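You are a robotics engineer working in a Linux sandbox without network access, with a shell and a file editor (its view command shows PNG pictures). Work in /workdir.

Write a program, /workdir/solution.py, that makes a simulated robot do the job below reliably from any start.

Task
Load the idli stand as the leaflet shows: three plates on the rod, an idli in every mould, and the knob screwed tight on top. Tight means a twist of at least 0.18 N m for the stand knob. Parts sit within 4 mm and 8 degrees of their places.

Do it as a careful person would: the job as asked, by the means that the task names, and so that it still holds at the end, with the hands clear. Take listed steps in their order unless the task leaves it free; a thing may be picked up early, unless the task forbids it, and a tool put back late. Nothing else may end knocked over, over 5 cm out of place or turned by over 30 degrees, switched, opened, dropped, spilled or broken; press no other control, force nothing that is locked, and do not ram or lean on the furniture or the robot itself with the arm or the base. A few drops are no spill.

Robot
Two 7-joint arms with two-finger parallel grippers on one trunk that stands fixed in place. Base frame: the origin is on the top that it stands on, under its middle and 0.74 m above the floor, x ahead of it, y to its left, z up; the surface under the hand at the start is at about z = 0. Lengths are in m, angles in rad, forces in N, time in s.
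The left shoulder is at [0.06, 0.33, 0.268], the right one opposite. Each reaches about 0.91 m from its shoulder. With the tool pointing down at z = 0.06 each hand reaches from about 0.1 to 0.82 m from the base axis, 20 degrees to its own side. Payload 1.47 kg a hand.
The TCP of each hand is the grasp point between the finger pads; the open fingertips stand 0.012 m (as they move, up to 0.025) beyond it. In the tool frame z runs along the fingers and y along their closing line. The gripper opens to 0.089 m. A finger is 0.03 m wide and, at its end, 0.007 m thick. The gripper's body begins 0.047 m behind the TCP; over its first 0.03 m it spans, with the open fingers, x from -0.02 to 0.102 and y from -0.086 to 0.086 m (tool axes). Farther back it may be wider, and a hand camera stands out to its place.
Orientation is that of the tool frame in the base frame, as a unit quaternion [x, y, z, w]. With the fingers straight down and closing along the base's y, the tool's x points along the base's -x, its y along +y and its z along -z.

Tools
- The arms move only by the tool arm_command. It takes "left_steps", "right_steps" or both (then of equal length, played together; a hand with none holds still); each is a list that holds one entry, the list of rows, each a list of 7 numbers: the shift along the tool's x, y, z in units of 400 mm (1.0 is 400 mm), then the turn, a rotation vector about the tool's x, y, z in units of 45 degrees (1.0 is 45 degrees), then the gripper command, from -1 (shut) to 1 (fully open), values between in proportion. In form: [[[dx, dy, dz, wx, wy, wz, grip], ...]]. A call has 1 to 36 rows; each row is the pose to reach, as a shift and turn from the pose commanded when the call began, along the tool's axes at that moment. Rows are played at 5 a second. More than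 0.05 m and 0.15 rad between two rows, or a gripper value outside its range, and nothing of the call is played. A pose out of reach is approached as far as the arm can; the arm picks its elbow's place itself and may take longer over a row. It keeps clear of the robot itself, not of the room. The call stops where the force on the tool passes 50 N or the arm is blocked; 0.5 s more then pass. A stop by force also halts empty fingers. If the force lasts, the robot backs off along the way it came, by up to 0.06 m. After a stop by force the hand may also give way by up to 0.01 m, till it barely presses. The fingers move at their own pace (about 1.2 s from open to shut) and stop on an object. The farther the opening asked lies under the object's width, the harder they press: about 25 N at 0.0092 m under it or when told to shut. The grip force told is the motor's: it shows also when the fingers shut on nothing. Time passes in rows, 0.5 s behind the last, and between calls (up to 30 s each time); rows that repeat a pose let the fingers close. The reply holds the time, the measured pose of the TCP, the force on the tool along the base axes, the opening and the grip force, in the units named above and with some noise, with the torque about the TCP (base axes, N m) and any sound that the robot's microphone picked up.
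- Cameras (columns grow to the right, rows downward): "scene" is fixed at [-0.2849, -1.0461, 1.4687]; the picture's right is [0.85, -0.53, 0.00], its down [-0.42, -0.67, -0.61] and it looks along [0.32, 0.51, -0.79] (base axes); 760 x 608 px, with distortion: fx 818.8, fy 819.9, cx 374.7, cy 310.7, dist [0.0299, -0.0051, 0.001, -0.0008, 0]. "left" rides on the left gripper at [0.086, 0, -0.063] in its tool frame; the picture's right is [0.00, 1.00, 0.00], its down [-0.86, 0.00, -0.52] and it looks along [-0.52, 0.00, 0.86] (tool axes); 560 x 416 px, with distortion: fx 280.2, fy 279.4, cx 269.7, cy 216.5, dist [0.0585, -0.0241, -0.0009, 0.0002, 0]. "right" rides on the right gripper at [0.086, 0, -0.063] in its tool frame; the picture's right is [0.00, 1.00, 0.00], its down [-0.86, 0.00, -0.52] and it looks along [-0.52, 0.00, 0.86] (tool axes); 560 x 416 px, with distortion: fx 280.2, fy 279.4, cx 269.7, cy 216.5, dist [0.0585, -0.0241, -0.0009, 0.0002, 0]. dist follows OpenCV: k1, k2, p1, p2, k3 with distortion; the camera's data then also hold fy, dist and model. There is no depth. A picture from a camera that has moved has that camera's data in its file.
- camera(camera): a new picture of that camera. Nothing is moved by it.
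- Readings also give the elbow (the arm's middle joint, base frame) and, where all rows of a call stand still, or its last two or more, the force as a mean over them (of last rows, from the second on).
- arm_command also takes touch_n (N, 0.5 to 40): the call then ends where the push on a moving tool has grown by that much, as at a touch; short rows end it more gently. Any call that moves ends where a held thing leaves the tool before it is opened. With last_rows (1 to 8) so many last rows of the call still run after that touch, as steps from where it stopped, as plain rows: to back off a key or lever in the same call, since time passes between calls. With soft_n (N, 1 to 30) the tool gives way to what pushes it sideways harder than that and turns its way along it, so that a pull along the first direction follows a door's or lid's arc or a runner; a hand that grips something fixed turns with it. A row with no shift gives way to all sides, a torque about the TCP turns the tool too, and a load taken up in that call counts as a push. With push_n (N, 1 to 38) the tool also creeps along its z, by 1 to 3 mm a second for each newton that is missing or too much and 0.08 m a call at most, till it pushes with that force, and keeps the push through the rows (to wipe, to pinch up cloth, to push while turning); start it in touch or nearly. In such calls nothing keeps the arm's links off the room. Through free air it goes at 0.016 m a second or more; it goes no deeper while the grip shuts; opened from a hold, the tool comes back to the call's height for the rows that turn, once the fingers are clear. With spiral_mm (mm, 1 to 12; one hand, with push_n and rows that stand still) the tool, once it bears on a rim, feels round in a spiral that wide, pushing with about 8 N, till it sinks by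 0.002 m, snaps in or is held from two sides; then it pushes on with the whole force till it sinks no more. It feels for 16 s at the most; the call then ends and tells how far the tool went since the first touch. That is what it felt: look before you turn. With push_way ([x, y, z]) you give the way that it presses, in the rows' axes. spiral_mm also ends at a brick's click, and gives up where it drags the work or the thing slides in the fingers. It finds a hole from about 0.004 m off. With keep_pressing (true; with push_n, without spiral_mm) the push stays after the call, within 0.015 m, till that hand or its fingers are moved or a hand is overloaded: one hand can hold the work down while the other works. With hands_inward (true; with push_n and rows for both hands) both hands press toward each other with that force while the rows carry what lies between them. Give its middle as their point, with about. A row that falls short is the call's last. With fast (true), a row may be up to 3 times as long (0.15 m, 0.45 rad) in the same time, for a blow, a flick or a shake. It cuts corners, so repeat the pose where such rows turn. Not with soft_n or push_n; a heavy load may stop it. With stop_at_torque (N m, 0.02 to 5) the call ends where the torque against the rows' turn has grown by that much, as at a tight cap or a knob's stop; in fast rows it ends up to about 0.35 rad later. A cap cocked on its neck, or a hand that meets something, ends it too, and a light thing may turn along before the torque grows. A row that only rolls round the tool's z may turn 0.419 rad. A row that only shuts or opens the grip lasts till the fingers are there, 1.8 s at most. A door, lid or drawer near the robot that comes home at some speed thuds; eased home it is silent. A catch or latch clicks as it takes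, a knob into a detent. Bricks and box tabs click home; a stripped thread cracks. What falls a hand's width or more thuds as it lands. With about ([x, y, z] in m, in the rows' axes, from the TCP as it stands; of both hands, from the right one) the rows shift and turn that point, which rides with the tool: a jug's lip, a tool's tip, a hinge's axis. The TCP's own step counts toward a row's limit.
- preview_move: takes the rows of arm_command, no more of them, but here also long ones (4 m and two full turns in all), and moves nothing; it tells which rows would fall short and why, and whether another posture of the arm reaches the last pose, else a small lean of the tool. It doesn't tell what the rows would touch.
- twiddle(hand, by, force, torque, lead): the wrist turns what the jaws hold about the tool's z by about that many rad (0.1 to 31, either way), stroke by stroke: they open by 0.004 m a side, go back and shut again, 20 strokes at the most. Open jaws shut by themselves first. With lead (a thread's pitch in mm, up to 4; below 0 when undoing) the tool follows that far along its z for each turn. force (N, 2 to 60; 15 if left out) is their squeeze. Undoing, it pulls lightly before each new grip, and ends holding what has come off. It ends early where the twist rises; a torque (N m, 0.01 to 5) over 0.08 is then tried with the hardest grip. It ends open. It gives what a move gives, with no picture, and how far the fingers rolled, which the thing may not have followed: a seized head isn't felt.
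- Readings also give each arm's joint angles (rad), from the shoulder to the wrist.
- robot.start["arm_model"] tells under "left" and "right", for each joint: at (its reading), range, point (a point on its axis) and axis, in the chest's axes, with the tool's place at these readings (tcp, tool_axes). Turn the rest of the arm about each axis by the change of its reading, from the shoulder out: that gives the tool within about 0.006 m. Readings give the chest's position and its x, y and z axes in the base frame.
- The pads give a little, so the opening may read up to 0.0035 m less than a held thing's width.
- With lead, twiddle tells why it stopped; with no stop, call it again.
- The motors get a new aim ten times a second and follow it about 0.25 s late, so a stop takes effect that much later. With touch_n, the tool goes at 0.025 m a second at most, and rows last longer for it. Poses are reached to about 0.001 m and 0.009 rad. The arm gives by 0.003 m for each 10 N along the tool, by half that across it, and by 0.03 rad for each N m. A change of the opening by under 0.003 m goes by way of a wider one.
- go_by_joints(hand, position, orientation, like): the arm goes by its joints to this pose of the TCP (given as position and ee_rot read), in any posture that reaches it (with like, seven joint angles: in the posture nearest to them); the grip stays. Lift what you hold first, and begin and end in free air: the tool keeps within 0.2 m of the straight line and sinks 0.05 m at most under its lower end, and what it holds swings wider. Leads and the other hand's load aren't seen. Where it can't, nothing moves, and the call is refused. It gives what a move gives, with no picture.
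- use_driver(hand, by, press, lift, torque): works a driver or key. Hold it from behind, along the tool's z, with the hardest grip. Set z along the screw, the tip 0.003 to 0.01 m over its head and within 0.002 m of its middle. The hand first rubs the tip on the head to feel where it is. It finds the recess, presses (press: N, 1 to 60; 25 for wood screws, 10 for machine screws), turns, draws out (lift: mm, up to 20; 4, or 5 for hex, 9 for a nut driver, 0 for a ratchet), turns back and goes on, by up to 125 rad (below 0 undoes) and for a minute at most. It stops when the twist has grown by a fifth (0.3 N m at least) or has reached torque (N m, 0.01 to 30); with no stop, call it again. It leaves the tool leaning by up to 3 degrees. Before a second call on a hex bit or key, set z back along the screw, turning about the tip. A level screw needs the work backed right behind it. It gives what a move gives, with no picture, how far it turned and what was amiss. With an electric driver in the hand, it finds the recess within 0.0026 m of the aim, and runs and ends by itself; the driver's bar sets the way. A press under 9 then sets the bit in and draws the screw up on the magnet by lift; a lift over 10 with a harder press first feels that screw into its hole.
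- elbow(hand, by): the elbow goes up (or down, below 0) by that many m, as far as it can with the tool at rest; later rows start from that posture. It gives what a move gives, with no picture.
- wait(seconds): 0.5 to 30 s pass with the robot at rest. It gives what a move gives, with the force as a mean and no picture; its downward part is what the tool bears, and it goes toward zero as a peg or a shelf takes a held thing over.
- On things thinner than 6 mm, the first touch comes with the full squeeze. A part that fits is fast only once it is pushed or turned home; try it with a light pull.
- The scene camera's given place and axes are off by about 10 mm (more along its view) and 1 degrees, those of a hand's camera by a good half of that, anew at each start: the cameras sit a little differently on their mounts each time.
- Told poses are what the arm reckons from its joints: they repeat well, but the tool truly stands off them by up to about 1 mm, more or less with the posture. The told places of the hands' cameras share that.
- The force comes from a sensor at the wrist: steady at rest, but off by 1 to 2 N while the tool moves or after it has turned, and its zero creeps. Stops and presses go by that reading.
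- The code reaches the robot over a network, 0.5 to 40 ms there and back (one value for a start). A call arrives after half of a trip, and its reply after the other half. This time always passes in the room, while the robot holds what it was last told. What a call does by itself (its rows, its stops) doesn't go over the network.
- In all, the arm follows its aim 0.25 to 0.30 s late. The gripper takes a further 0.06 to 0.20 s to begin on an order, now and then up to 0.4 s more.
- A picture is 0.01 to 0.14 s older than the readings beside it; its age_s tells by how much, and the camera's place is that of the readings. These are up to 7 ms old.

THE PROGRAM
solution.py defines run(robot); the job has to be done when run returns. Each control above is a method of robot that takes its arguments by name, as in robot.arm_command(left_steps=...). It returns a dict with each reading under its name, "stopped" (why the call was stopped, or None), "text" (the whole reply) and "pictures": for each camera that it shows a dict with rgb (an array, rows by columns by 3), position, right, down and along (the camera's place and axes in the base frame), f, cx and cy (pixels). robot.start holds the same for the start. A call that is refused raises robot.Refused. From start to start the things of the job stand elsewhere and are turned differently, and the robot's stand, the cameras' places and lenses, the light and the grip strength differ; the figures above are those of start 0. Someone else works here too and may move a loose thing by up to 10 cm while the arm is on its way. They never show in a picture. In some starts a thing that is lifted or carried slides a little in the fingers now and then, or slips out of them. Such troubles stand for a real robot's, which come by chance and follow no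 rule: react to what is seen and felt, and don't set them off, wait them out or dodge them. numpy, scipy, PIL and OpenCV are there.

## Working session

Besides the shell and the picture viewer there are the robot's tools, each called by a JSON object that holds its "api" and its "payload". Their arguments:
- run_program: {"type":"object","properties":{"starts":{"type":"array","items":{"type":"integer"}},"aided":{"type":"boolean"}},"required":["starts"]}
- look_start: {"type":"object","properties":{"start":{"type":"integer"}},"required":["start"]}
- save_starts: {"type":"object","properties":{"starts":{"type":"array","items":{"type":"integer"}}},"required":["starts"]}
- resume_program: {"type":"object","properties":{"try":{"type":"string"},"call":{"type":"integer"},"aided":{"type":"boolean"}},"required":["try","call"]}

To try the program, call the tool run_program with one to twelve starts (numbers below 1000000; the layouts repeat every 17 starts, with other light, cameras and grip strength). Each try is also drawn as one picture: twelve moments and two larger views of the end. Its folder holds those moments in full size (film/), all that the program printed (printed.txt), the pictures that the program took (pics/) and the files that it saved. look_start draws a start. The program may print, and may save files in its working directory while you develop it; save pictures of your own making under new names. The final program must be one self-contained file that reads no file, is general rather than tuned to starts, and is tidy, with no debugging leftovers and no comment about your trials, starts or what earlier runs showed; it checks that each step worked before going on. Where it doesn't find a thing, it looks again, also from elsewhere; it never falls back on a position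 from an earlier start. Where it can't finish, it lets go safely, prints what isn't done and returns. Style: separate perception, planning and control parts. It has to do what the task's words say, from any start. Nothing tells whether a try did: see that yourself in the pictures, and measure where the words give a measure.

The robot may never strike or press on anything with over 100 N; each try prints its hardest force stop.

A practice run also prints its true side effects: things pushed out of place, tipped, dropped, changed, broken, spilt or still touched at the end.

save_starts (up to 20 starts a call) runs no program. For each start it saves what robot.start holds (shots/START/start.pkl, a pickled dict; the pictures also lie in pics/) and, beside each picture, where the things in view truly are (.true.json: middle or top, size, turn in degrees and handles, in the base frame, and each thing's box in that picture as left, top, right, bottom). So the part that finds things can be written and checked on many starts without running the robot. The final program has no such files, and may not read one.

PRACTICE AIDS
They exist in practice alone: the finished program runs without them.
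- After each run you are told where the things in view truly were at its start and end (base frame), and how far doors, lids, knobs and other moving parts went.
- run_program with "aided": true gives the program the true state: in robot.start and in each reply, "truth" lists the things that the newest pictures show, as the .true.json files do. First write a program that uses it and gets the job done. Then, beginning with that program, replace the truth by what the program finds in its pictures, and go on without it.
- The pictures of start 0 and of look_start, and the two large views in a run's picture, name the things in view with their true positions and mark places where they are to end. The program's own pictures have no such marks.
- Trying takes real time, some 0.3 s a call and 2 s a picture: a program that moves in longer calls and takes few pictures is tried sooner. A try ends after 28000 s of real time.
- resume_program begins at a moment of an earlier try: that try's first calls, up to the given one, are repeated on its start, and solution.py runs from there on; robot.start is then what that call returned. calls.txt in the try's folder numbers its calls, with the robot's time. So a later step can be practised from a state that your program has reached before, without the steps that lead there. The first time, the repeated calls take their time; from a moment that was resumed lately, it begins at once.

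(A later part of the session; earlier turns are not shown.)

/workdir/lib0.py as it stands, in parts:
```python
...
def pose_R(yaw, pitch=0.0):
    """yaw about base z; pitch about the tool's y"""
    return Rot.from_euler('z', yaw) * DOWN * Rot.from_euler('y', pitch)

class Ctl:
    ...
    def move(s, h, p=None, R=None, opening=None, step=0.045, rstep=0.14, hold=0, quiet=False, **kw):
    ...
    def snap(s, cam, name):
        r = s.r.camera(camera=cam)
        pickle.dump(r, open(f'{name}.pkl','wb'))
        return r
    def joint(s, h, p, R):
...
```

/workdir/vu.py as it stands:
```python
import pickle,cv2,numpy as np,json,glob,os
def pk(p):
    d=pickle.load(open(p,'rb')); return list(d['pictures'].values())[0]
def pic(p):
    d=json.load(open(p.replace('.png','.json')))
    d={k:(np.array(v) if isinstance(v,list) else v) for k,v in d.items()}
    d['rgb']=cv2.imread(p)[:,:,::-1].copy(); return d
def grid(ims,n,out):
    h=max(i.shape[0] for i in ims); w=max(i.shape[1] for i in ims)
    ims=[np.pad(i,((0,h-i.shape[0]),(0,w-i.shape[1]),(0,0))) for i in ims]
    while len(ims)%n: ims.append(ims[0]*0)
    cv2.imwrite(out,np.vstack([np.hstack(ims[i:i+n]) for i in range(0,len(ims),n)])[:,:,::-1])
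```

View /workdir/v/a.png

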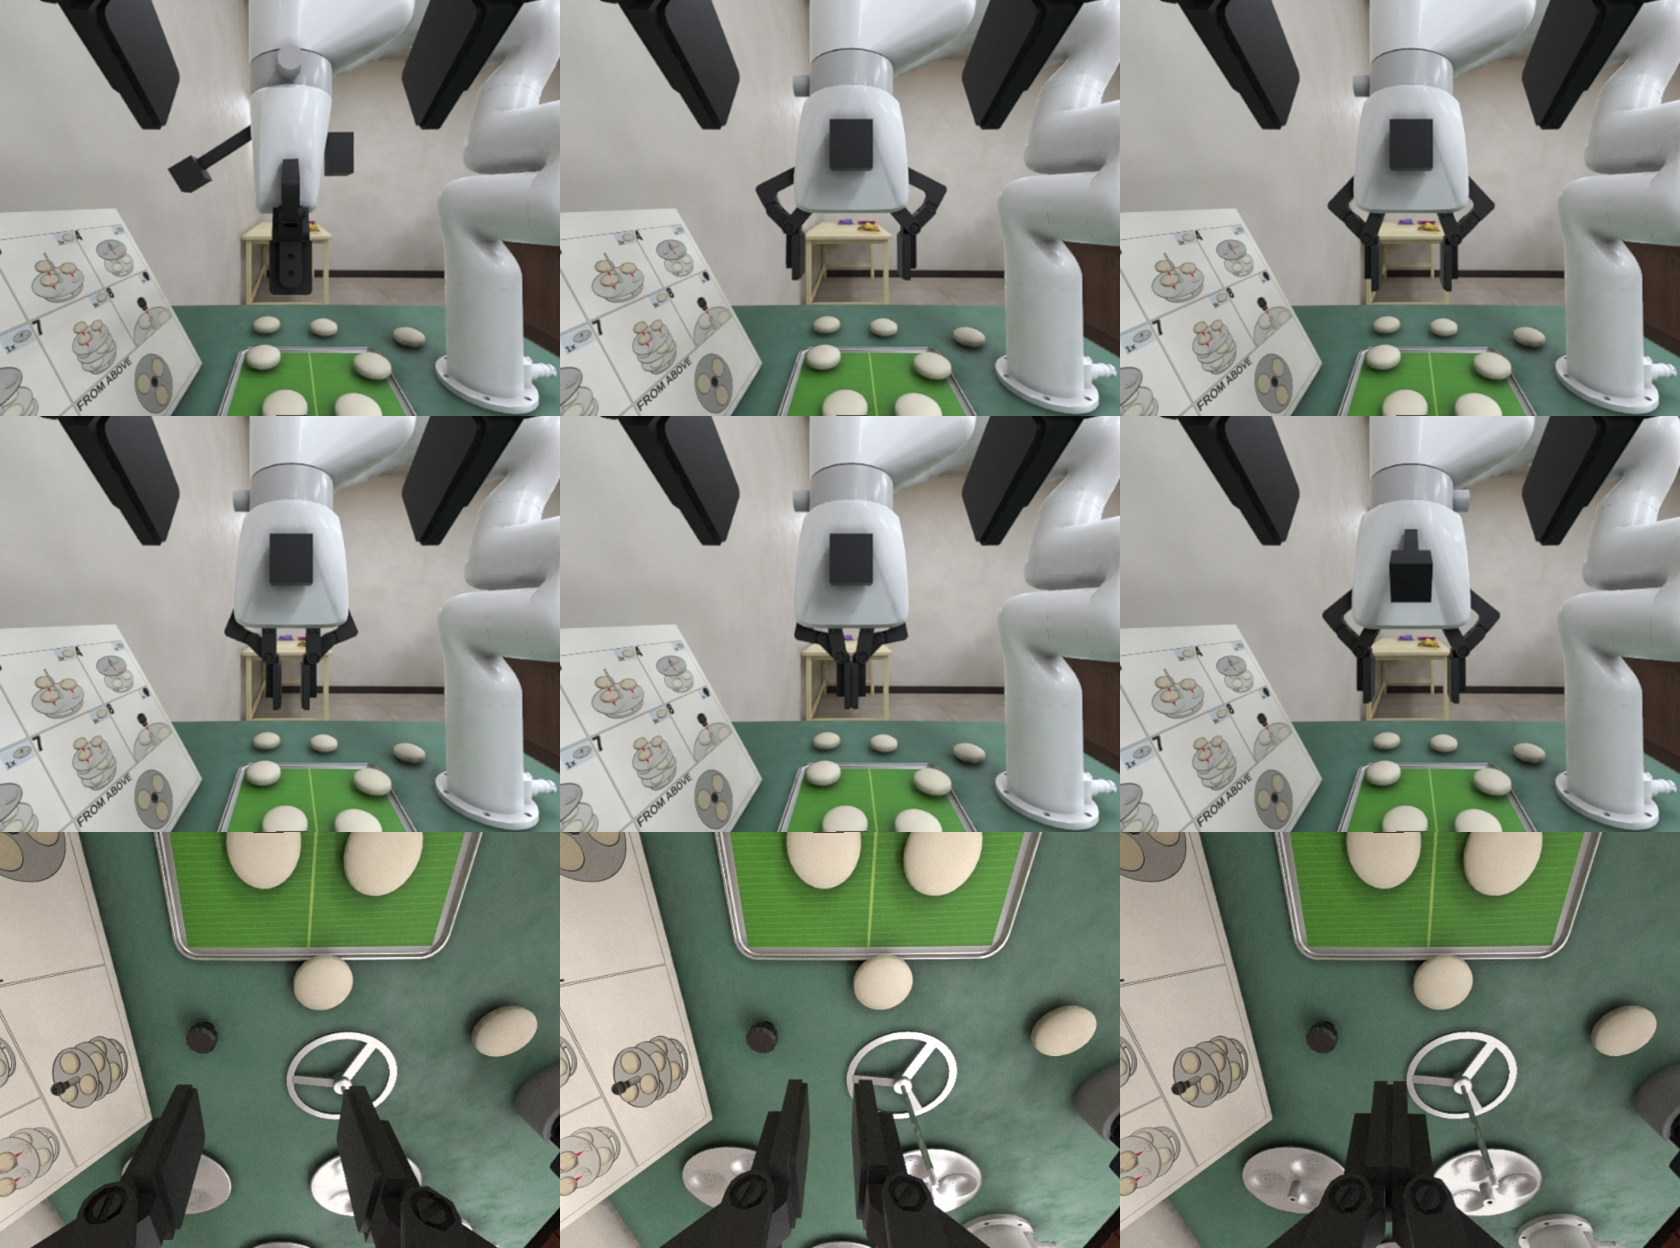

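View /workdir/v/b.png

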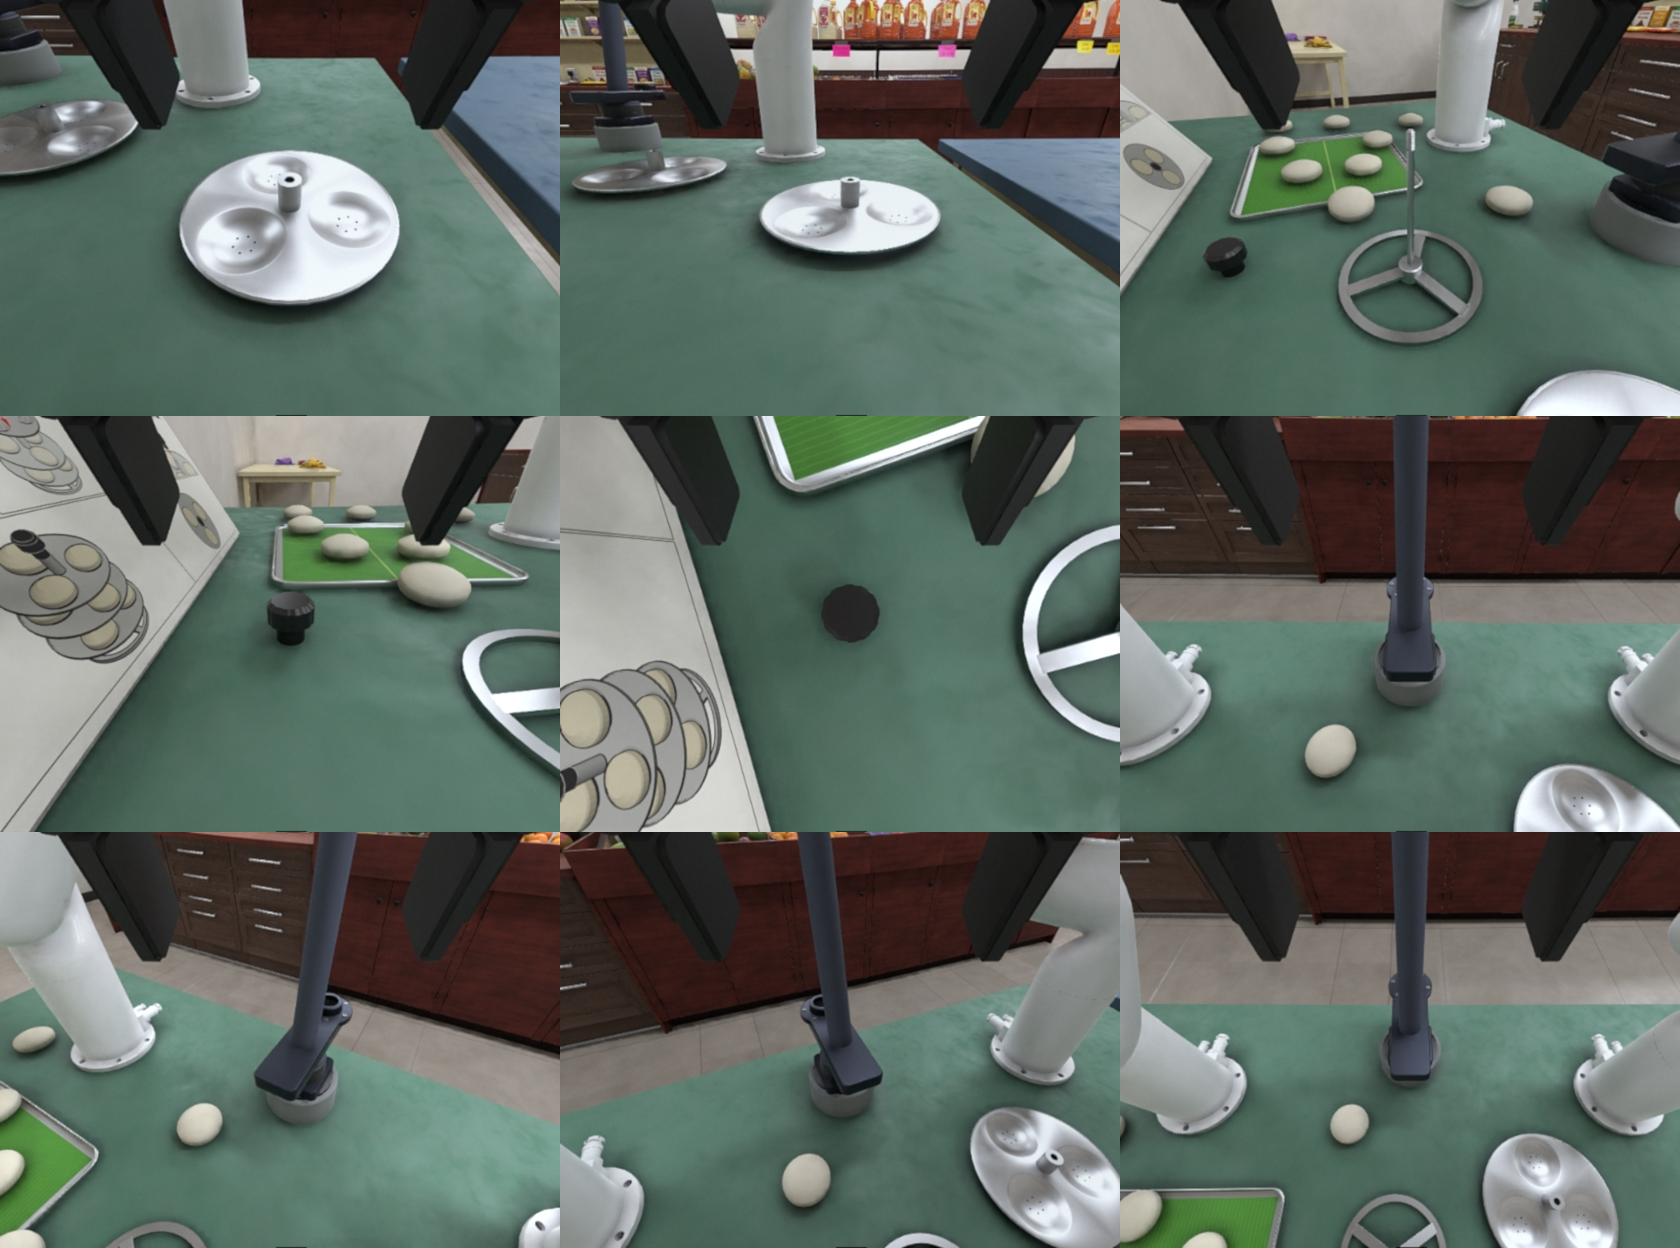

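```bash
cd /workdir; cat > cam0.py <<'E'
import numpy as np, cv2
from scipy.spatial.transform import Rotation as Rot
from scipy import ndimage as ndi
class View:
    def __init__(s,pic,m=np.zeros(6)):
        s.pic=pic; s.rgb=pic['rgb']; s.K=np.array([[pic['f'],0,pic['cx']],[0,pic.get('fy',pic['f']),pic['cy']],[0,0,1.]]); s.dist=np.array(pic.get('dist',np.zeros(5)),float)
        s.R0=Rot.from_matrix(np.array([pic['right'],pic['down'],pic['along']]).T).as_matrix(); s.p0=np.array(pic['position']); s.set(m)
    def set(s,m):
        s.p=s.p0+s.R0@m[:3]; s.R=s.R0@Rot.from_rotvec(m[3:6]).as_matrix(); return s
    def project(s,X):
        c=(np.asarray(X,float)-s.p)@s.R; x=c[...,0]/c[...,2]; y=c[...,1]/c[...,2]; k1,k2,p1,p2,k3=s.dist; r=x*x+y*y; g=1+r*(k1+r*(k2+r*k3))
        return np.stack([(x*g+2*p1*x*y+p2*(r+2*x*x))*s.K[0,0]+s.K[0,2],(y*g+p1*(r+2*y*y)+2*p2*x*y)*s.K[1,1]+s.K[1,2]],-1)
    def rays(s,uv):
        n=cv2.undistortPoints(np.asarray(uv,float).reshape(-1,1,2),s.K,s.dist).reshape(-1,2); d=np.c_[n,np.ones(len(n))]@s.R.T; return d/np.linalg.norm(d,axis=1)[:,None]
    def plane(s,uv,z,ax=2):
        d=s.rays(uv); return s.p+d*((z-s.p[ax])/d[:,ax])[:,None]
def dots(rgb,sig=1.2,thr=0.05):
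    g=np.log(cv2.cvtColor(rgb,cv2.COLOR_RGB2GRAY).astype(float)+10)
    a,b,c=[ndi.gaussian_filter(g,sig,order=o)*sig**2 for o in((0,2),(1,1),(2,0))]
    l=(a+c)/2-np.hypot((a-c)/2,b)
    ys,xs=np.nonzero((l==ndi.maximum_filter(l,5))&(l>thr)); k=(ys>1)&(xs>1)&(ys<414)&(xs<558); ys,xs=ys[k],xs[k]
    t=a+c
    dx=(t[ys,xs+1]-t[ys,xs-1])/(2*(2*t[ys,xs]-t[ys,xs+1]-t[ys,xs-1])); dy=(t[ys+1,xs]-t[ys-1,xs])/(2*(2*t[ys,xs]-t[ys+1,xs]-t[ys-1,xs]))
    return np.c_[xs+dx,ys+dy],l[ys,xs]
def tri(vs,uvs):
    A=np.zeros((3,3));b=np.zeros(3)
    for v,u in zip(vs,uvs):
        d=v.rays(u)[0]; M=np.eye(3)-np.outer(d,d); A+=M; b+=M@v.p
    return np.linalg.solve(A,b)
E
cat > /tmp/ba.py <<'E'
import sys; sys.path.insert(0,'/workdir')
from vu import *; from cam0 import *
from scipy.optimize import least_squares
np.set_printoptions(precision=3,suppress=True)
R='runs/003_start0/'
V=[View(pk(R+f'p{i}.pkl')) for i in (0,1,2,3,4,6,7,8,9)]
D=[dots(v.rgb,1.0,0.012)[0] for v in V]
def model(x):
    cx,cy,a,rm,rd,z,ph=x
    return np.array([[cx+rm*np.cos(a+i*2*np.pi/3)+rd*np.cos(a+ph+j*np.pi/3),cy+rm*np.sin(a+i*2*np.pi/3)+rd*np.sin(a+ph+j*np.pi/3),z] for i in range(3) for j in range(6)])
P=V[1].plane(D[1],0.001); P=P[np.hypot(P[:,0]-.332,P[:,1]-.44)<0.07]; print((P[:,:2]-P[:,:2].mean(0))*1000)
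best=None
for ph in (0,np.pi/6):
  x=np.r_[np.zeros(6),0.332,0.44,np.radians(75),0.0475,0.008,0.001,ph]
  M=[]
  for v,d in zip(V,D):
    u=v.project(model(x[6:])); sc=[]
    for s in (d[:,None]-u[None]).reshape(-1,2):
        if np.hypot(*s)<30: sc.append((np.minimum(np.linalg.norm((u+s)[:,None]-d[None],axis=2).min(1),6).sum(),tuple(s)))
    s=min(sc)[1]; e=np.linalg.norm((u+s)[:,None]-d[None],axis=2); k=e.min(1)<6; M.append((k,d[e.argmin(1)][k]))
  f=lambda x:np.concatenate([(v.set(x[:6]).project(model(x[6:]))[k]-d).ravel() for v,(k,d) in zip(V,M)])
  r=least_squares(f,x,loss='soft_l1',x_scale=0.001); x=r.x
  print([int(k.sum()) for k,d in M],np.median(np.abs(r.fun)),x[:3]*1000,np.degrees(x[3:6]),x[[6,7,9,10,11]]*1000,np.degrees(x[[8,12]]))
  if best is None or r.cost<best[0]: best=(r.cost,x,M)
_,x,M=best
for v,(k,d) in zip(V,M):
    e=v.set(x[:6]).plane(d,x[11])-model(x[6:])[k]; print(np.median(e,0)*1000,np.std(e,0)*1000)
np.save('/tmp/m0.npy',x)
E
python3 /tmp/ba.py
```

```text
[[-52.178 -18.096]
 [-44.32  -20.249]
 [-54.143 -10.225]
 [-38.335 -14.494]
 [-48.487  -4.505]
 [-40.54   -6.654]
 [ 27.939 -39.656]
 [ 35.882 -41.782]
 [ 25.948 -31.757]
 [ 41.618 -35.951]
 [ 31.636 -26.03 ]
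 [ -0.108  -2.769]
 [ -2.609  -1.409]
 [ 39.463 -28.152]
 [  2.843  -1.784]
 [ -2.522   1.997]
 [  0.639   3.077]
 [  3.595   1.603]
 [  6.521  40.361]
 [ 14.436  38.29 ]
 [  4.395  48.27 ]
 [ 20.115  44.051]
 [ 10.186  53.952]
 [ 18.027  51.911]]
[16, 11, 14, 13, 15, 13, 12, 18, 16] 2.241188145750044 [ 2.045  4.54  -0.706] [ 1.301  0.222 -1.763] [331.441 441.489  47.302   7.279   4.094] [76.821  0.756]
[18, 18, 18, 18, 18, 18, 18, 18, 18] 0.1219911939595022 [ 0.132 -2.015  1.014] [-0.227  0.159  0.398] [332.456 440.316  46.858   7.976   3.643] [74.593 30.074]
[ 0.152 -0.015 -0.   ] [0.048 0.063 0.   ]
[-0.095  0.006 -0.   ] [0.054 0.031 0.   ]
[ 0.036  0.109 -0.   ] [0.082 0.091 0.   ]
[ 0.19  -0.153 -0.   ] [0.247 0.318 0.   ]
[-0.17  -0.045 -0.   ] [0.05  0.034 0.   ]
[ 0.045  0.017 -0.   ] [0.09  0.089 0.   ]
[-0.036 -0.061 -0.   ] [0.056 0.05  0.   ]
[-0.023  0.168 -0.   ] [0.088 0.063 0.   ]
[-0.104  0.108 -0.   ] [1.363 1.102 0.   ]
```

```bash
cd /workdir; cat >> vu.py <<'E'
def rect(v,o,ex,ey,xr,yr,s,stepmm=10):
    """picture of a plane; xr,yr in mm; s px per mm; y up"""
    xs=np.arange(xr[0],xr[1],1/s); ys=np.arange(yr[1],yr[0],-1/s)
    X=np.array(o)+xs[None,:,None]*np.array(ex)/1000+ys[:,None,None]*np.array(ey)/1000
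    uv=v.project(X).astype(np.float32); im=cv2.remap(v.rgb,uv[...,0],uv[...,1],cv2.INTER_CUBIC)
    im=(255*(im/255)**0.7).astype(np.uint8); g=im.copy()
    for x in range(int(np.ceil(xr[0]/stepmm))*stepmm,int(xr[1]),stepmm):
        c=int(round((x-xr[0])*s)); cv2.line(g,(c,0),(c,9999),(255,0,0),1); 
        for I in (g,im): cv2.putText(I,str(x),(c+1,12),0,0.35,(255,255,0))
    for y in range(int(np.ceil(yr[0]/stepmm))*stepmm,int(yr[1]),stepmm):
        c=int(round((yr[1]-y)*s)); cv2.line(g,(0,c),(9999,c),(255,0,0),1)
        for I in (g,im): cv2.putText(I,str(y),(0,c-2),0,0.35,(255,255,0))
    return cv2.addWeighted(im,0.7,g,0.3,0)
def side(v,o,*a):
    d=np.array(o)-v.p; d[2]=0; d/=np.linalg.norm(d)
    return rect(v,o,[d[1],-d[0],0],[0,0,1],*a)
E
cat > /tmp/b.py <<'E'
import sys; sys.path.insert(0,'/workdir')
from vu import *; from cam0 import *
R='runs/003_start0/'; x=np.load('/tmp/m0.npy'); m=x[:6]
V=lambda n:View(pk(R+n+'.pkl'),m)
o=[0.3503,-0.1502,0.2198]
a=rect(V('g0'),o,[1,0,0],[0,0,1],(-70,120),(-30,180),4)
b=rect(V('g2'),o,[1,0,0],[0,0,1],(-95,95),(-30,180),4)
grid([a,b],2,'v/a.png')
f=V('f7'); print(f.p, V('k1').p,V('p10').p, V('g0').p)
ims=[side(V('p10'),[x[6],x[7],0],(-30,30),(-5,55),8,5),side(f,[0.268,-0.02,0],(-30,30),(-10,50),8,5),side(f,[0.268,-0.02,0],(-30,30),(95,155),8,5),side(V('k1'),[0.426,-0.087,0],(-30,30),(-10,50),8,5),
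 rect(V('p1'),[x[6],x[7],0.038],[1,0,0],[0,1,0],(-15,15),(-15,15),16,2),side(V('k1'),[0.358,-0.252,0.004],(-40,40),(-30,50),6,5)]
grid(ims,3,'v/b.png')
E
python3 /tmp/b.py
```

```text
[0.328404   0.15499034 0.20785763] [0.4308436  0.07823069 0.11354869] [0.5832072  0.43997244 0.11775219] [0.35093631 0.11008134 0.27738758]
```

View /workdir/v/a.png

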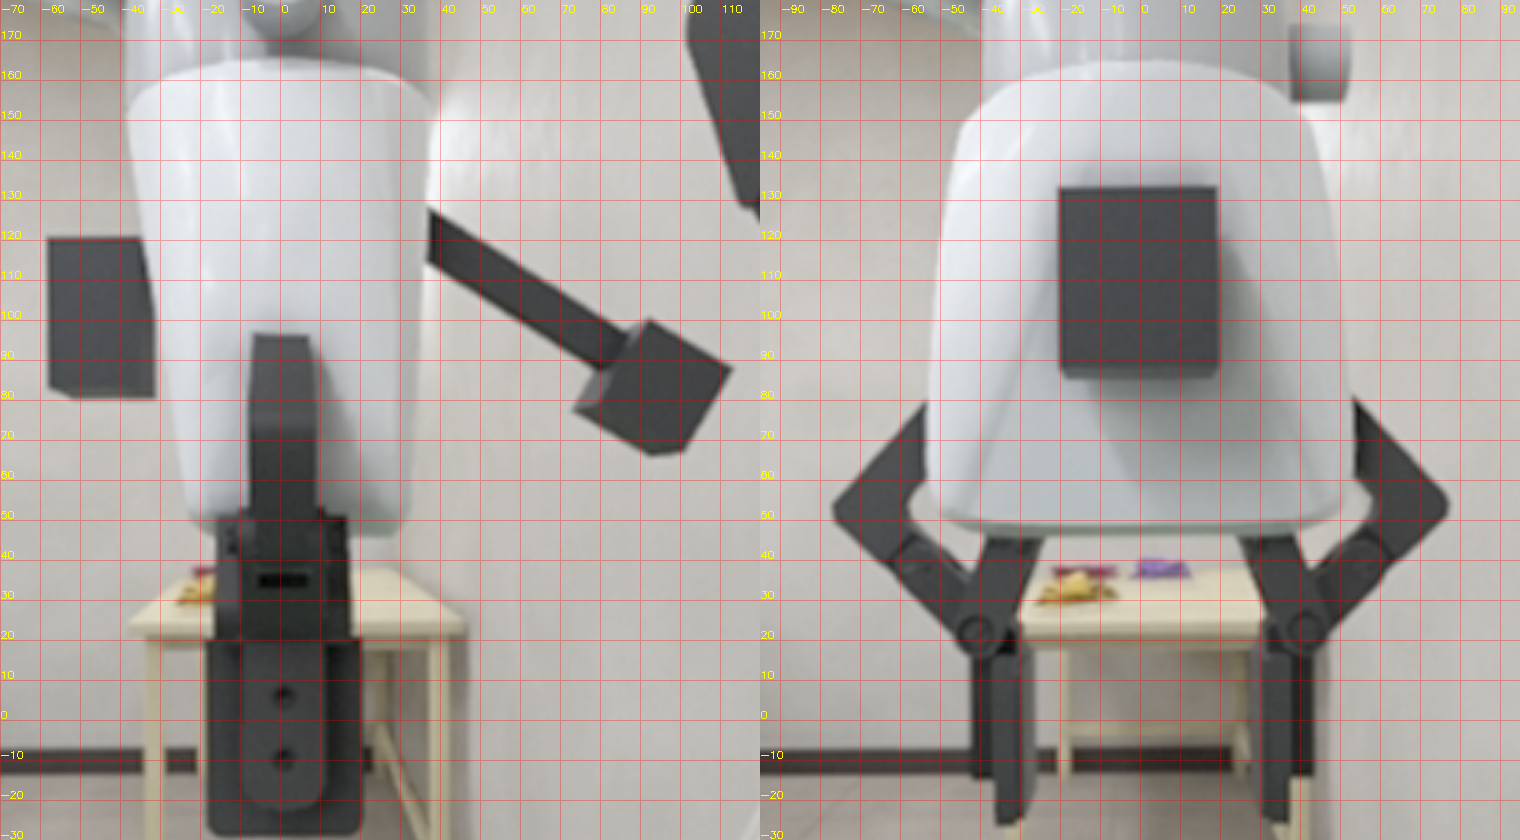

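View /workdir/v/b.png

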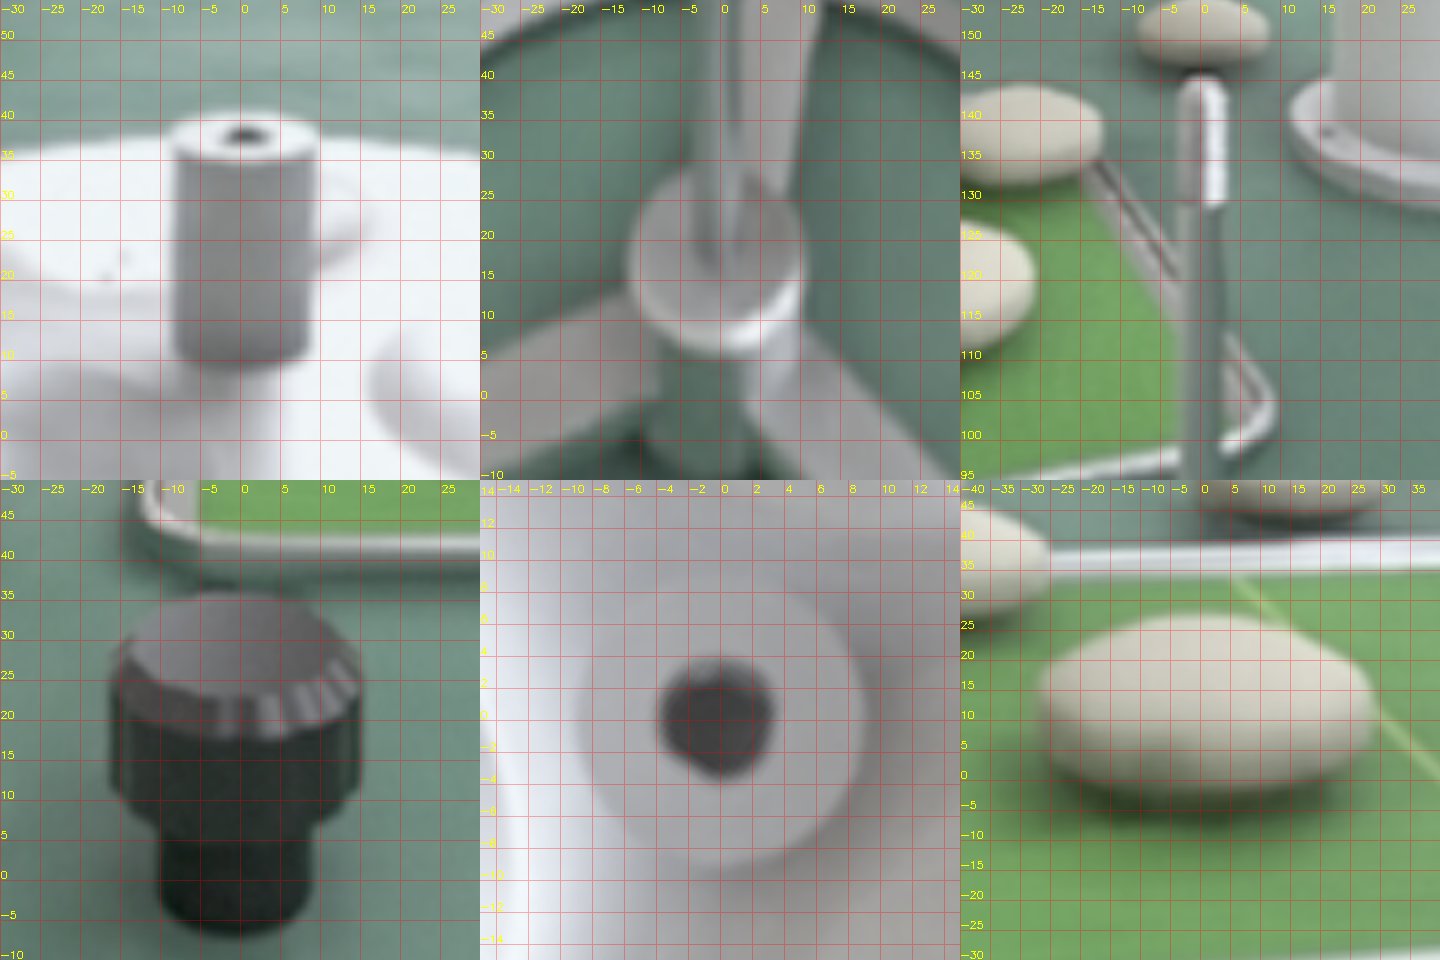

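```bash
cd /workdir
cat kin.py lib0.py > solution.py; cat >> solution.py <<'E'

def tr(robot,name,near=None):
    t=robot.camera(camera='scene')['truth']
    print('   TRUTH',[(x['centre'],x['yaw'],x['tilt']) for x in t if np.hypot(x['centre'][0]-0.268,x['centre'][1]+0.02)<0.09])
def tt(r):
    print('   TRUTH',[(x['name'][-5:],x['centre'],x['yaw'],x['tilt']) for x in r['truth'] if np.hypot(x['centre'][0]-0.268,x['centre'][1]+0.02)<0.09])
def run(robot):
    c = Ctl(robot); pi=np.pi; F=np.array([0.268,-0.02,0]); Z=np.array([0,0,1.])
    c.joint('right',[0.35,-0.35,0.2],pose_R(pi,0))
    c.joint('left',[0.38,0.27,0.15],pose_R(1.0,0))
    for op in (0.089,0.07,0.056,0.032,0.018):
        c.move('left',[0.38,0.27,0.032],opening=op,quiet=True)
        r=c.move('left',[0.38,0.27,0.005],step=0.001,touch_n=2)
    print(r['text'])
    c.move('left',[0.38,0.27,0.12],opening=0.04)
    plates=[([0.3325,0.4403,0],1.0,0.745),([0.501,0.182,0],0.5,0.57),([0.208,0.181,0],0.2,0.148)]
    idlis=[[([0.358,-0.252,0.004],0.0065,0,0,None),([0.268,-0.246,0.004],0.0025,0.003,0,None),([0.303,-0.144,0.002],0.0065,0,0,pi/2)],
           [([0.396,-0.368,0.004],0.0065,0,0.004,None),([0.402,-0.497,0],0.0065,0.006,0,None),([0.282,-0.486,0],0.0095,0,0,None)],[]]
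    for k,(p,y0,y1) in enumerate(plates):
        R=pose_R(y0,0.54); g=np.array(p)+Z*0.030-R.apply([0,0,0.015])
        c.joint('left',g+Z*0.08,R); c.move('left',opening=0.04,quiet=True); c.snap('left',f'pre{k}')
        c.move('left',g,step=0.02); c.snap('left',f'at{k}')
        c.move('left',opening=0); c.move('left',g+Z*0.16,hold=2); c.snap('left',f'held{k}')
        R=pose_R(y1,0.54); g=F+Z*0.030-R.apply([0,0,0.015])
        c.move('left',g+Z*0.16,R); c.move('left',g+Z*0.149,hold=2); tt(c.snap('left',f'over{k}'))
        r=c.move('left',g+Z*0.135,step=0.001,touch_n=2)
        if r['stopped']:
            r=c.move('left',hold=3,push_n=4,spiral_mm=3,push_way=[float(x) for x in R.inv().apply(-Z)]); print(r['text'][-400:])
            g[:2]=c.p['left'][:2]
        c.move('left',g+Z*(0.014+0.038*k),R,step=0.004,touch_n=4); tt(c.snap('left',f'down{k}'))
        c.move('left',opening=0.04); c.move('left',g+Z*0.17); tt(c.snap('left',f'on{k}'))
        c.move('left',[0.35,0.3,0.22],pose_R(0.8,0.3),quiet=True)
        for j,(q,tip,dr,dt,yy) in enumerate(idlis[k]):
            R=pose_R(pi if yy is None else yy+pi,0); g=np.array(q)+Z*(tip+0.021)
            c.joint('right',g+Z*0.12,R); c.move('right',opening=0.07,quiet=True); c.snap('right',f'ipre{k}{j}')
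            c.move('right',g,step=0.02,quiet=True); c.snap('right',f'iat{k}{j}'); c.move('right',opening=0.048); c.move('right',[g[0],g[1],0.19],hold=2); c.snap('right',f'iheld{k}{j}')
            a=np.radians(60*(k+1)+120*j); u=np.array([np.cos(a),np.sin(a),0]); g=F+u*(0.047+dr)+np.cross(Z,u)*dt+Z*(0.018+0.038*k+0.012+0.021)
            if abs((a-1.0+pi)%(2*pi)-pi)<0.4: a+=0.4
            c.joint('right',[g[0],g[1],0.19],pose_R(a,0)); c.move('right',g+Z*0.008,step=0.02,quiet=True)
            c.move('right',g-Z*0.004,step=0.001,touch_n=1.5); tt(c.snap('right',f'idown{k}{j}'))
            c.move('right',opening=0.066,quiet=True); c.move('right',[g[0],g[1],0.19],quiet=True); tt(c.snap('right',f'ion{k}{j}'))
        c.joint('right',[0.35,-0.35,0.2],pose_R(pi,0))
    R=pose_R(pi+0.5,0); g=np.array([0.426,-0.087,0.012+0.024])
    c.joint('right',g+Z*0.1,pose_R(pi+1.5,0)); c.move('right',opening=0.06); c.snap('right','kpre'); c.move('right',g,step=0.02); c.snap('right','kat'); c.move('right',opening=0.02)
    c.move('right',g+Z*0.16); c.snap('right','kheld'); c.move('right',F+Z*(0.036+0.16),R);  c.move('right',F+Z*(0.036+0.149),hold=2); tt(c.snap('right','kover'))
E
```

```text
(no output)
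```

{"api": "run_program", "payload": {"starts": [0], "aided": true}}

```text
start 0: the program ran to its end; ended at 228 s after 171 calls; force stops 0; side effects: idli knob is still touched; picture: runs/004_start0/film.png
truly, at the start (base frame, m): idli stand foot middle [0.268, -0.02, 0.072], turned -90.0 degrees; idli plate middle [0.208, 0.181, 0.019], turned -87.0 degrees; frozen idli middle [0.303, -0.144, 0.015], turned -125.0 degrees; frozen idli middle [0.222, -0.345, 0.017], turned -17.0 degrees; frozen idli middle [0.121, -0.448, 0.013], turned -23.0 degrees; idli plate middle [0.501, 0.182, 0.019], turned -34.0 degrees; frozen idli middle [0.402, -0.497, 0.013], turned -97.0 degrees; frozen idli middle [0.282, -0.486, 0.013], turned 162.0 degrees; idli plate middle [0.332, 0.44, 0.019], turned 45.0 degrees; frozen idli middle [0.268, -0.246, 0.017], turned 95.0 degrees; frozen idli middle [0.358, -0.252, 0.017], turned -118.0 degrees; frozen idli middle [0.396, -0.368, 0.017], turned -90.0 degrees; stand knob middle [0.426, -0.087, 0.015], turned -158.0 degrees; steel tray middle [0.318, -0.29, 0.005], turned -90.0 degrees; idli stand leaflet middle [0.603, -0.165, 0.133], turned -92.0 degrees
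truly, at the end (base frame, m): idli stand foot middle [0.268, -0.02, 0.072], turned -90.0 degrees; idli plate middle [0.268, -0.02, 0.077], turned -92.0 degrees; frozen idli middle [0.293, -0.062, 0.036], turned -96.0 degrees; frozen idli middle [0.222, -0.345, 0.017], turned -17.0 degrees; frozen idli middle [0.121, -0.448, 0.013], turned -23.0 degrees; idli plate middle [0.586, 0.19, 0.019], turned -34.0 degrees; frozen idli middle [0.241, -0.07, 0.046], turned -39.0 degrees; frozen idli middle [0.112, -0.091, 0.013], turned 107.0 degrees; idli plate middle [0.269, -0.02, 0.039], turned 30.0 degrees; frozen idli middle [0.22, -0.021, 0.036], turned 98.0 degrees; stand knob middle [0.269, -0.019, 0.164], turned 145.0 degrees; steel tray middle [0.318, -0.29, 0.005], turned -90.0 degrees; idli stand leaflet middle [0.603, -0.165, 0.133], turned -92.0 degrees
 F [0.1, -0.3, -0.2] M [0.03, 0.03, -0.02] op 0.04 0.1 q [0.688, 0.052, 0.093, 2.044, 0.428, 1.403, -2.358] None []
   TRUTH [(' foot', [0.268, -0.02, 0.072], -90.0, 0), ('plate', [0.268, -0.02, 0.077], -92.0, 0), (' idli', [0.293, -0.062, 0.036], -96.0, 3), (' idli', [0.241, -0.07, 0.046], -39.0, 5), (' idli', [0.318, -0.02, 0.047], -18.0, 10), ('plate', [0.269, -0.02, 0.039], 30.0, 0), (' idli', [0.22, -0.021, 0.036], 98.0, 3), (' idli', [0.293, 0.023, 0.036], 148.0, 3), (' idli', [0.239, 0.027, 0.045], -150.0, 4)]
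right J t 216.3 err [-0.2 -0.1 -0.1] like [-0.07 -0.61 -0.    2.67  0.    1.08 -0.07] got [-0.065, -0.606, -0.005, 2.663, -0.002, 1.086, -0.07] None
right J t 218.1 err [0.7 1.1 0.2] like [ 0.59  0.03  0.    2.3   0.    0.82 -0.91] got [0.508, 0.033, 0.08, 2.285, -0.005, 0.831, -0.913] None
right t 219.7 pos [0.4258, -0.087, 0.1359] err [-0.2  0.  -0.1] rot [ 0.16 -0.01  0.17] F [-0.1, 1.3, 4.5] M [-0.28, -0.06, -0.05] op 0.0602 0.1 q [0.506, 0.023, 0.08, 2.299, 0.002, 0.817, -0.918] None []
right t 221.3 pos [0.4259, -0.0868, 0.0365] err [-0.1  0.2  0.5] rot [ 0.16 -0.01  0.17] F [0.2, 1.3, 4.7] M [-0.3, -0.03, -0.05] op 0.0602 0.0 q [0.567, 0.248, 0.017, 2.363, -0.003, 0.529, -0.916] None []
right t 222.9 pos [0.4255, -0.0871, 0.0365] err [-0.5 -0.1  0.5] rot [ 0.16 -0.01  0.25] F [0.0, 1.1, 4.3] M [-0.26, -0.07, -0.05] op 0.0317 25.3 q [0.567, 0.246, 0.017, 2.365, -0.003, 0.529, -0.916] None []
right t 224.3 pos [0.4255, -0.0878, 0.195] err [-0.5 -0.8 -1. ] rot [0.25 0.07 0.17] F [0.0, 1.6, 4.5] M [-0.33, -0.06, -0.06] op 0.0317 25.2 q [0.55, -0.066, 0.035, 2.215, 0.007, 0.993, -0.923] None []
right t 226.5 pos [0.2677, -0.0202, 0.1959] err [-0.3 -0.2 -0.1] rot [ 0.06 -0.22  0.17] F [-0.1, 1.6, 5.6] M [-0.38, -0.08, -0.07] op 0.0317 25.3 q [0.627, -0.305, 0.335, 2.433, 0.117, 0.998, 0.38] None []
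right t 227.7 pos [0.2678, -0.0197, 0.1854] err [-0.2  0.3  0.4] rot [ 0.14 -0.08  0.31] F [0.3, 1.4, 5.4] M [-0.34, -0.04, -0.06] op 0.0317 25.2 q [0.625, -0.29, 0.34, 2.452, 0.117, 0.965, 0.38] None []
   TRUTH [(' foot', [0.268, -0.02, 0.072], -90.0, 0), ('plate', [0.268, -0.02, 0.077], -92.0, 0), (' idli', [0.293, -0.062, 0.036], -96.0, 3), (' idli', [0.241, -0.07, 0.046], -39.0, 5), (' idli', [0.318, -0.02, 0.047], -18.0, 10), ('plate', [0.269, -0.02, 0.039], 30.0, 0), (' idli', [0.22, -0.021, 0.036], 98.0, 3), (' idli', [0.293, 0.023, 0.036], 148.0, 3), (' idli', [0.239, 0.027, 0.045], -150.0, 4), (' knob', [0.269, -0.019, 0.164], 145.0, 0)]
```

```bash
cd /workdir; sed -E 's/ q \[[^]]*\]//; s/ M \[[^]]*\]//; s/ rot \[[^]]*\]//; s/ like.*//; s/\(. foot., \[0.268, -0.02, 0.072\], -90.0, 0\)//' runs/004_start0/printed.txt | grep -v -E '^(left_|right_|chest|time_s)' | grep -v ' J t' | cut -c1-230 | head -42; python3 -c "
from vu import *
R='runs/004_start0/'
grid([pk(f)['rgb'] for f in [R+n+'.pkl' for n in 'at0 held0 down0 on0 iat00 iheld02 idown02 ion02 kover'.split()] if os.path.exists(f)],3,'v/b.png')
"
```

```text
left t 12.1 pos [0.3799, 0.2702, 0.0121] err [-0.1  0.2  7.1] F [-0.3, 0.1, 1.1] op 0.089 0.4 stopped in row 22 (left hand): the force on the tool changed by as much as was asked; the commanded pose now lies on the row's line, as 
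left t 17.1 pos [0.3801, 0.2702, 0.0187] err [ 0.1  0.2 13.7] F [0.1, -0.1, 0.2] op 0.0701 0.2 stopped in row 15 (left hand): the force on the tool changed by as much as was asked; the commanded pose now lies on the row's line, as
left t 21.4 pos [0.3804, 0.2699, 0.0219] err [ 0.4 -0.1 16.9] F [-0.1, 0.2, 0.4] op 0.056 0.5 stopped in row 12 (left hand): the force on the tool changed by as much as was asked; the commanded pose now lies on the row's line, as 
left t 25.2 pos [0.3799, 0.2699, 0.0249] err [-0.1 -0.1 19.9] F [0.0, -0.2, 0.4] op 0.032 0.1 stopped in row 10 (left hand): the force on the tool changed by as much as was asked; the commanded pose now lies on the row's line, as 
left t 28.9 pos [0.3798, 0.2701, 0.0251] err [-0.2  0.1 20.1] F [0.0, 0.0, 0.4] op 0.0179 0.1 stopped in row 9 (left hand): the force on the tool changed by as much as was asked; the commanded pose now lies on the row's line, as f
left joints allow a turn about the tool's z of: [1.047, -4.887]
stopped in row 9 (left hand): the force on the tool changed by as much as was asked; the commanded pose now lies on the row's line, as far along as the tool got
left t 30.1 pos [0.3794, 0.2697, 0.1198] err [-0.6 -0.3 -0.2] F [-0.3, 0.0, 0.0] op 0.04 0.1 None []
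left t 34.3 pos [0.3365, 0.4466, 0.0427] err [-0.2 -0.2 -0.2] F [0.0, 0.4, -0.6] op 0.04 0.1 None []
left t 35.8 pos [0.3364, 0.4465, 0.0425] err [-0.3 -0.3 -0.4] F [0.0, 0.3, -0.2] op 0.0179 25.2 None []
left t 37.5 pos [0.3364, 0.4464, 0.2024] err [-0.3 -0.4 -0.5] F [-0.2, 0.2, -1.3] op 0.0179 25.2 None []
left t 41.2 pos [0.2739, -0.0142, 0.2028] err [ 0.2  0.6 -0.1] F [-0.3, 0.6, -1.6] op 0.0179 24.8 None []
left t 43.1 pos [0.2743, -0.0153, 0.1912] err [ 0.6 -0.5 -0.7] F [-0.5, 0.4, -1.5] op 0.0179 25.4 None []
   TRUTH [, ('plate', [0.268, -0.021, 0.168], 30.0, 0)]
left t 46.6 pos [0.2734, -0.0152, 0.1775] err [-0.3 -0.4 -0.4] F [0.0, 0.0, -1.0] op 0.0179 25.0 None []
left t 53.5 pos [0.2743, -0.0147, 0.0625] err [0.6 0.1 5.6] F [0.3, 0.6, 0.4] op 0.0179 24.5 stopped in row 31 (left hand): the force on the tool changed by as much as was asked; the commanded pose now lies on the row's line, as f
   TRUTH [, ('plate', [0.269, -0.02, 0.039], 30.0, 0)]
left t 54.9 pos [0.2743, -0.0147, 0.0625] err [0. 0. 0.] F [0.0, 0.0, -0.1] op 0.0403 0.1 None []
left t 56.3 pos [0.2744, -0.014, 0.2128] err [ 0.7  0.8 -0.1] F [-0.1, -0.1, -0.1] op 0.0403 0.0 None []
   TRUTH [, ('plate', [0.269, -0.02, 0.039], 30.0, 0)]
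right t 64.2 pos [0.358, -0.2521, 0.0316] err [ 0.  -0.1  0.1] F [-0.3, 1.1, 6.8] op 0.055 15.6 None []
right t 66.0 pos [0.358, -0.2521, 0.1899] err [ 0.  -0.1 -0.1] F [-0.3, 1.6, 5.7] op 0.055 15.7 None []
right t 73.6 pos [0.2916, 0.021, 0.0538] err [0.1 0.3 6.8] F [0.4, 0.2, 0.0] op 0.055 15.7 stopped in row 7 (right hand): the force on the tool changed by as much as was asked; the commanded pose now lies on the row's line, as far
   TRUTH [, ('plate', [0.269, -0.02, 0.039], 30.0, 1), (' idli', [0.292, 0.021, 0.039], 145.0, 0)]
   TRUTH [, ('plate', [0.269, -0.02, 0.039], 30.0, 1), (' idli', [0.292, 0.021, 0.035], 145.0, 1)]
right t 84.6 pos [0.268, -0.2459, 0.0275] err [0.  0.1 0. ] F [-0.3, 1.1, 2.3] op 0.0557 14.7 None []
right t 86.3 pos [0.2678, -0.2462, 0.1899] err [-0.2 -0.2 -0.1] F [-0.3, 0.7, 1.6] op 0.0557 14.7 None []
right t 92.5 pos [0.2183, -0.0197, 0.0536] err [0.3 0.3 6.6] F [0.2, 0.0, 0.2] op 0.0557 14.9 stopped in row 9 (right hand): the force on the tool changed by as much as was asked; the commanded pose now lies on the row's line, as 
   TRUTH [, ('plate', [0.269, -0.02, 0.039], 30.0, 1), (' idli', [0.219, -0.02, 0.042], 95.0, 0), (' idli', [0.292, 0.021, 0.037], 145.0, 1)]
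   TRUTH [, ('plate', [0.269, -0.019, 0.039], 30.0, 1), (' idli', [0.22, -0.02, 0.036], 97.0, 3), (' idli', [0.292, 0.021, 0.036], 145.0, 1)]
right t 103.2 pos [0.3027, -0.144, 0.0295] err [-0.3  0.   0. ] F [-0.3, -0.7, -1.4] op 0.056 14.6 None []
right t 104.9 pos [0.3028, -0.1439, 0.1901] err [-0.2  0.1  0.1] F [0.1, -0.5, -2.2] op 0.056 14.1 None []
right t 110.2 pos [0.2918, -0.0606, 0.0542] err [0.3 0.1 7.2] F [0.1, -0.1, 0.1] op 0.056 15.0 stopped in row 7 (right hand): the force on the tool changed by as much as was asked; the commanded pose now lies on the row's line, as
   TRUTH [, (' idli', [0.292, -0.061, 0.04], -95.0, 11), ('plate', [0.269, -0.02, 0.039], 30.0, 0), (' idli', [0.22, -0.02, 0.036], 97.0, 3), (' idli', [0.292, 0.021, 0.036], 145.0, 0)]
   TRUTH [, (' idli', [0.293, -0.061, 0.036], -94.0, 2), ('plate', [0.269, -0.02, 0.039], 30.0, 0), (' idli', [0.22, -0.02, 0.036], 97.0, 3), (' idli', [0.292, 0.021, 0.036], 145.0, 0)]
left t 119.2 pos [0.5076, 0.1856, 0.0426] err [-0.2 -0.1 -0.3] F [-0.1, -0.2, -0.5] op 0.0403 0.1 None []
left t 120.7 pos [0.5077, 0.1857, 0.0427] err [-0.1  0.  -0.2] F [-0.2, -0.1, -0.6] op 0.0 18.6 None []
left t 122.5 pos [0.508, 0.1854, 0.2029] err [ 0.2 -0.3  0. ] F [-0.1, 0.0, -0.7] op 0.0 19.2 None []
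left t 124.6 pos [0.2744, -0.0158, 0.203] err [-0.1  0.   0.1] F [0.0, -0.2, -0.5] op 0.0 18.3 None []
left t 125.8 pos [0.2744, -0.0156, 0.1923] err [-0.1  0.2  0.4] F [0.0, 0.0, -0.4] op 0.0 18.8 None []
   TRUTH [, (' idli', [0.293, -0.061, 0.036], -94.0, 2), ('plate', [0.269, -0.02, 0.039], 30.0, 0), (' idli', [0.22, -0.02, 0.036], 97.0, 3), (' idli', [0.292, 0.021, 0.036], 145.0, 0)]
left t 129.2 pos [0.2754, -0.0159, 0.1774] err [ 0.9 -0.1 -0.5] F [-0.1, 0.1, 0.1] op 0.0 19.0 None []
```

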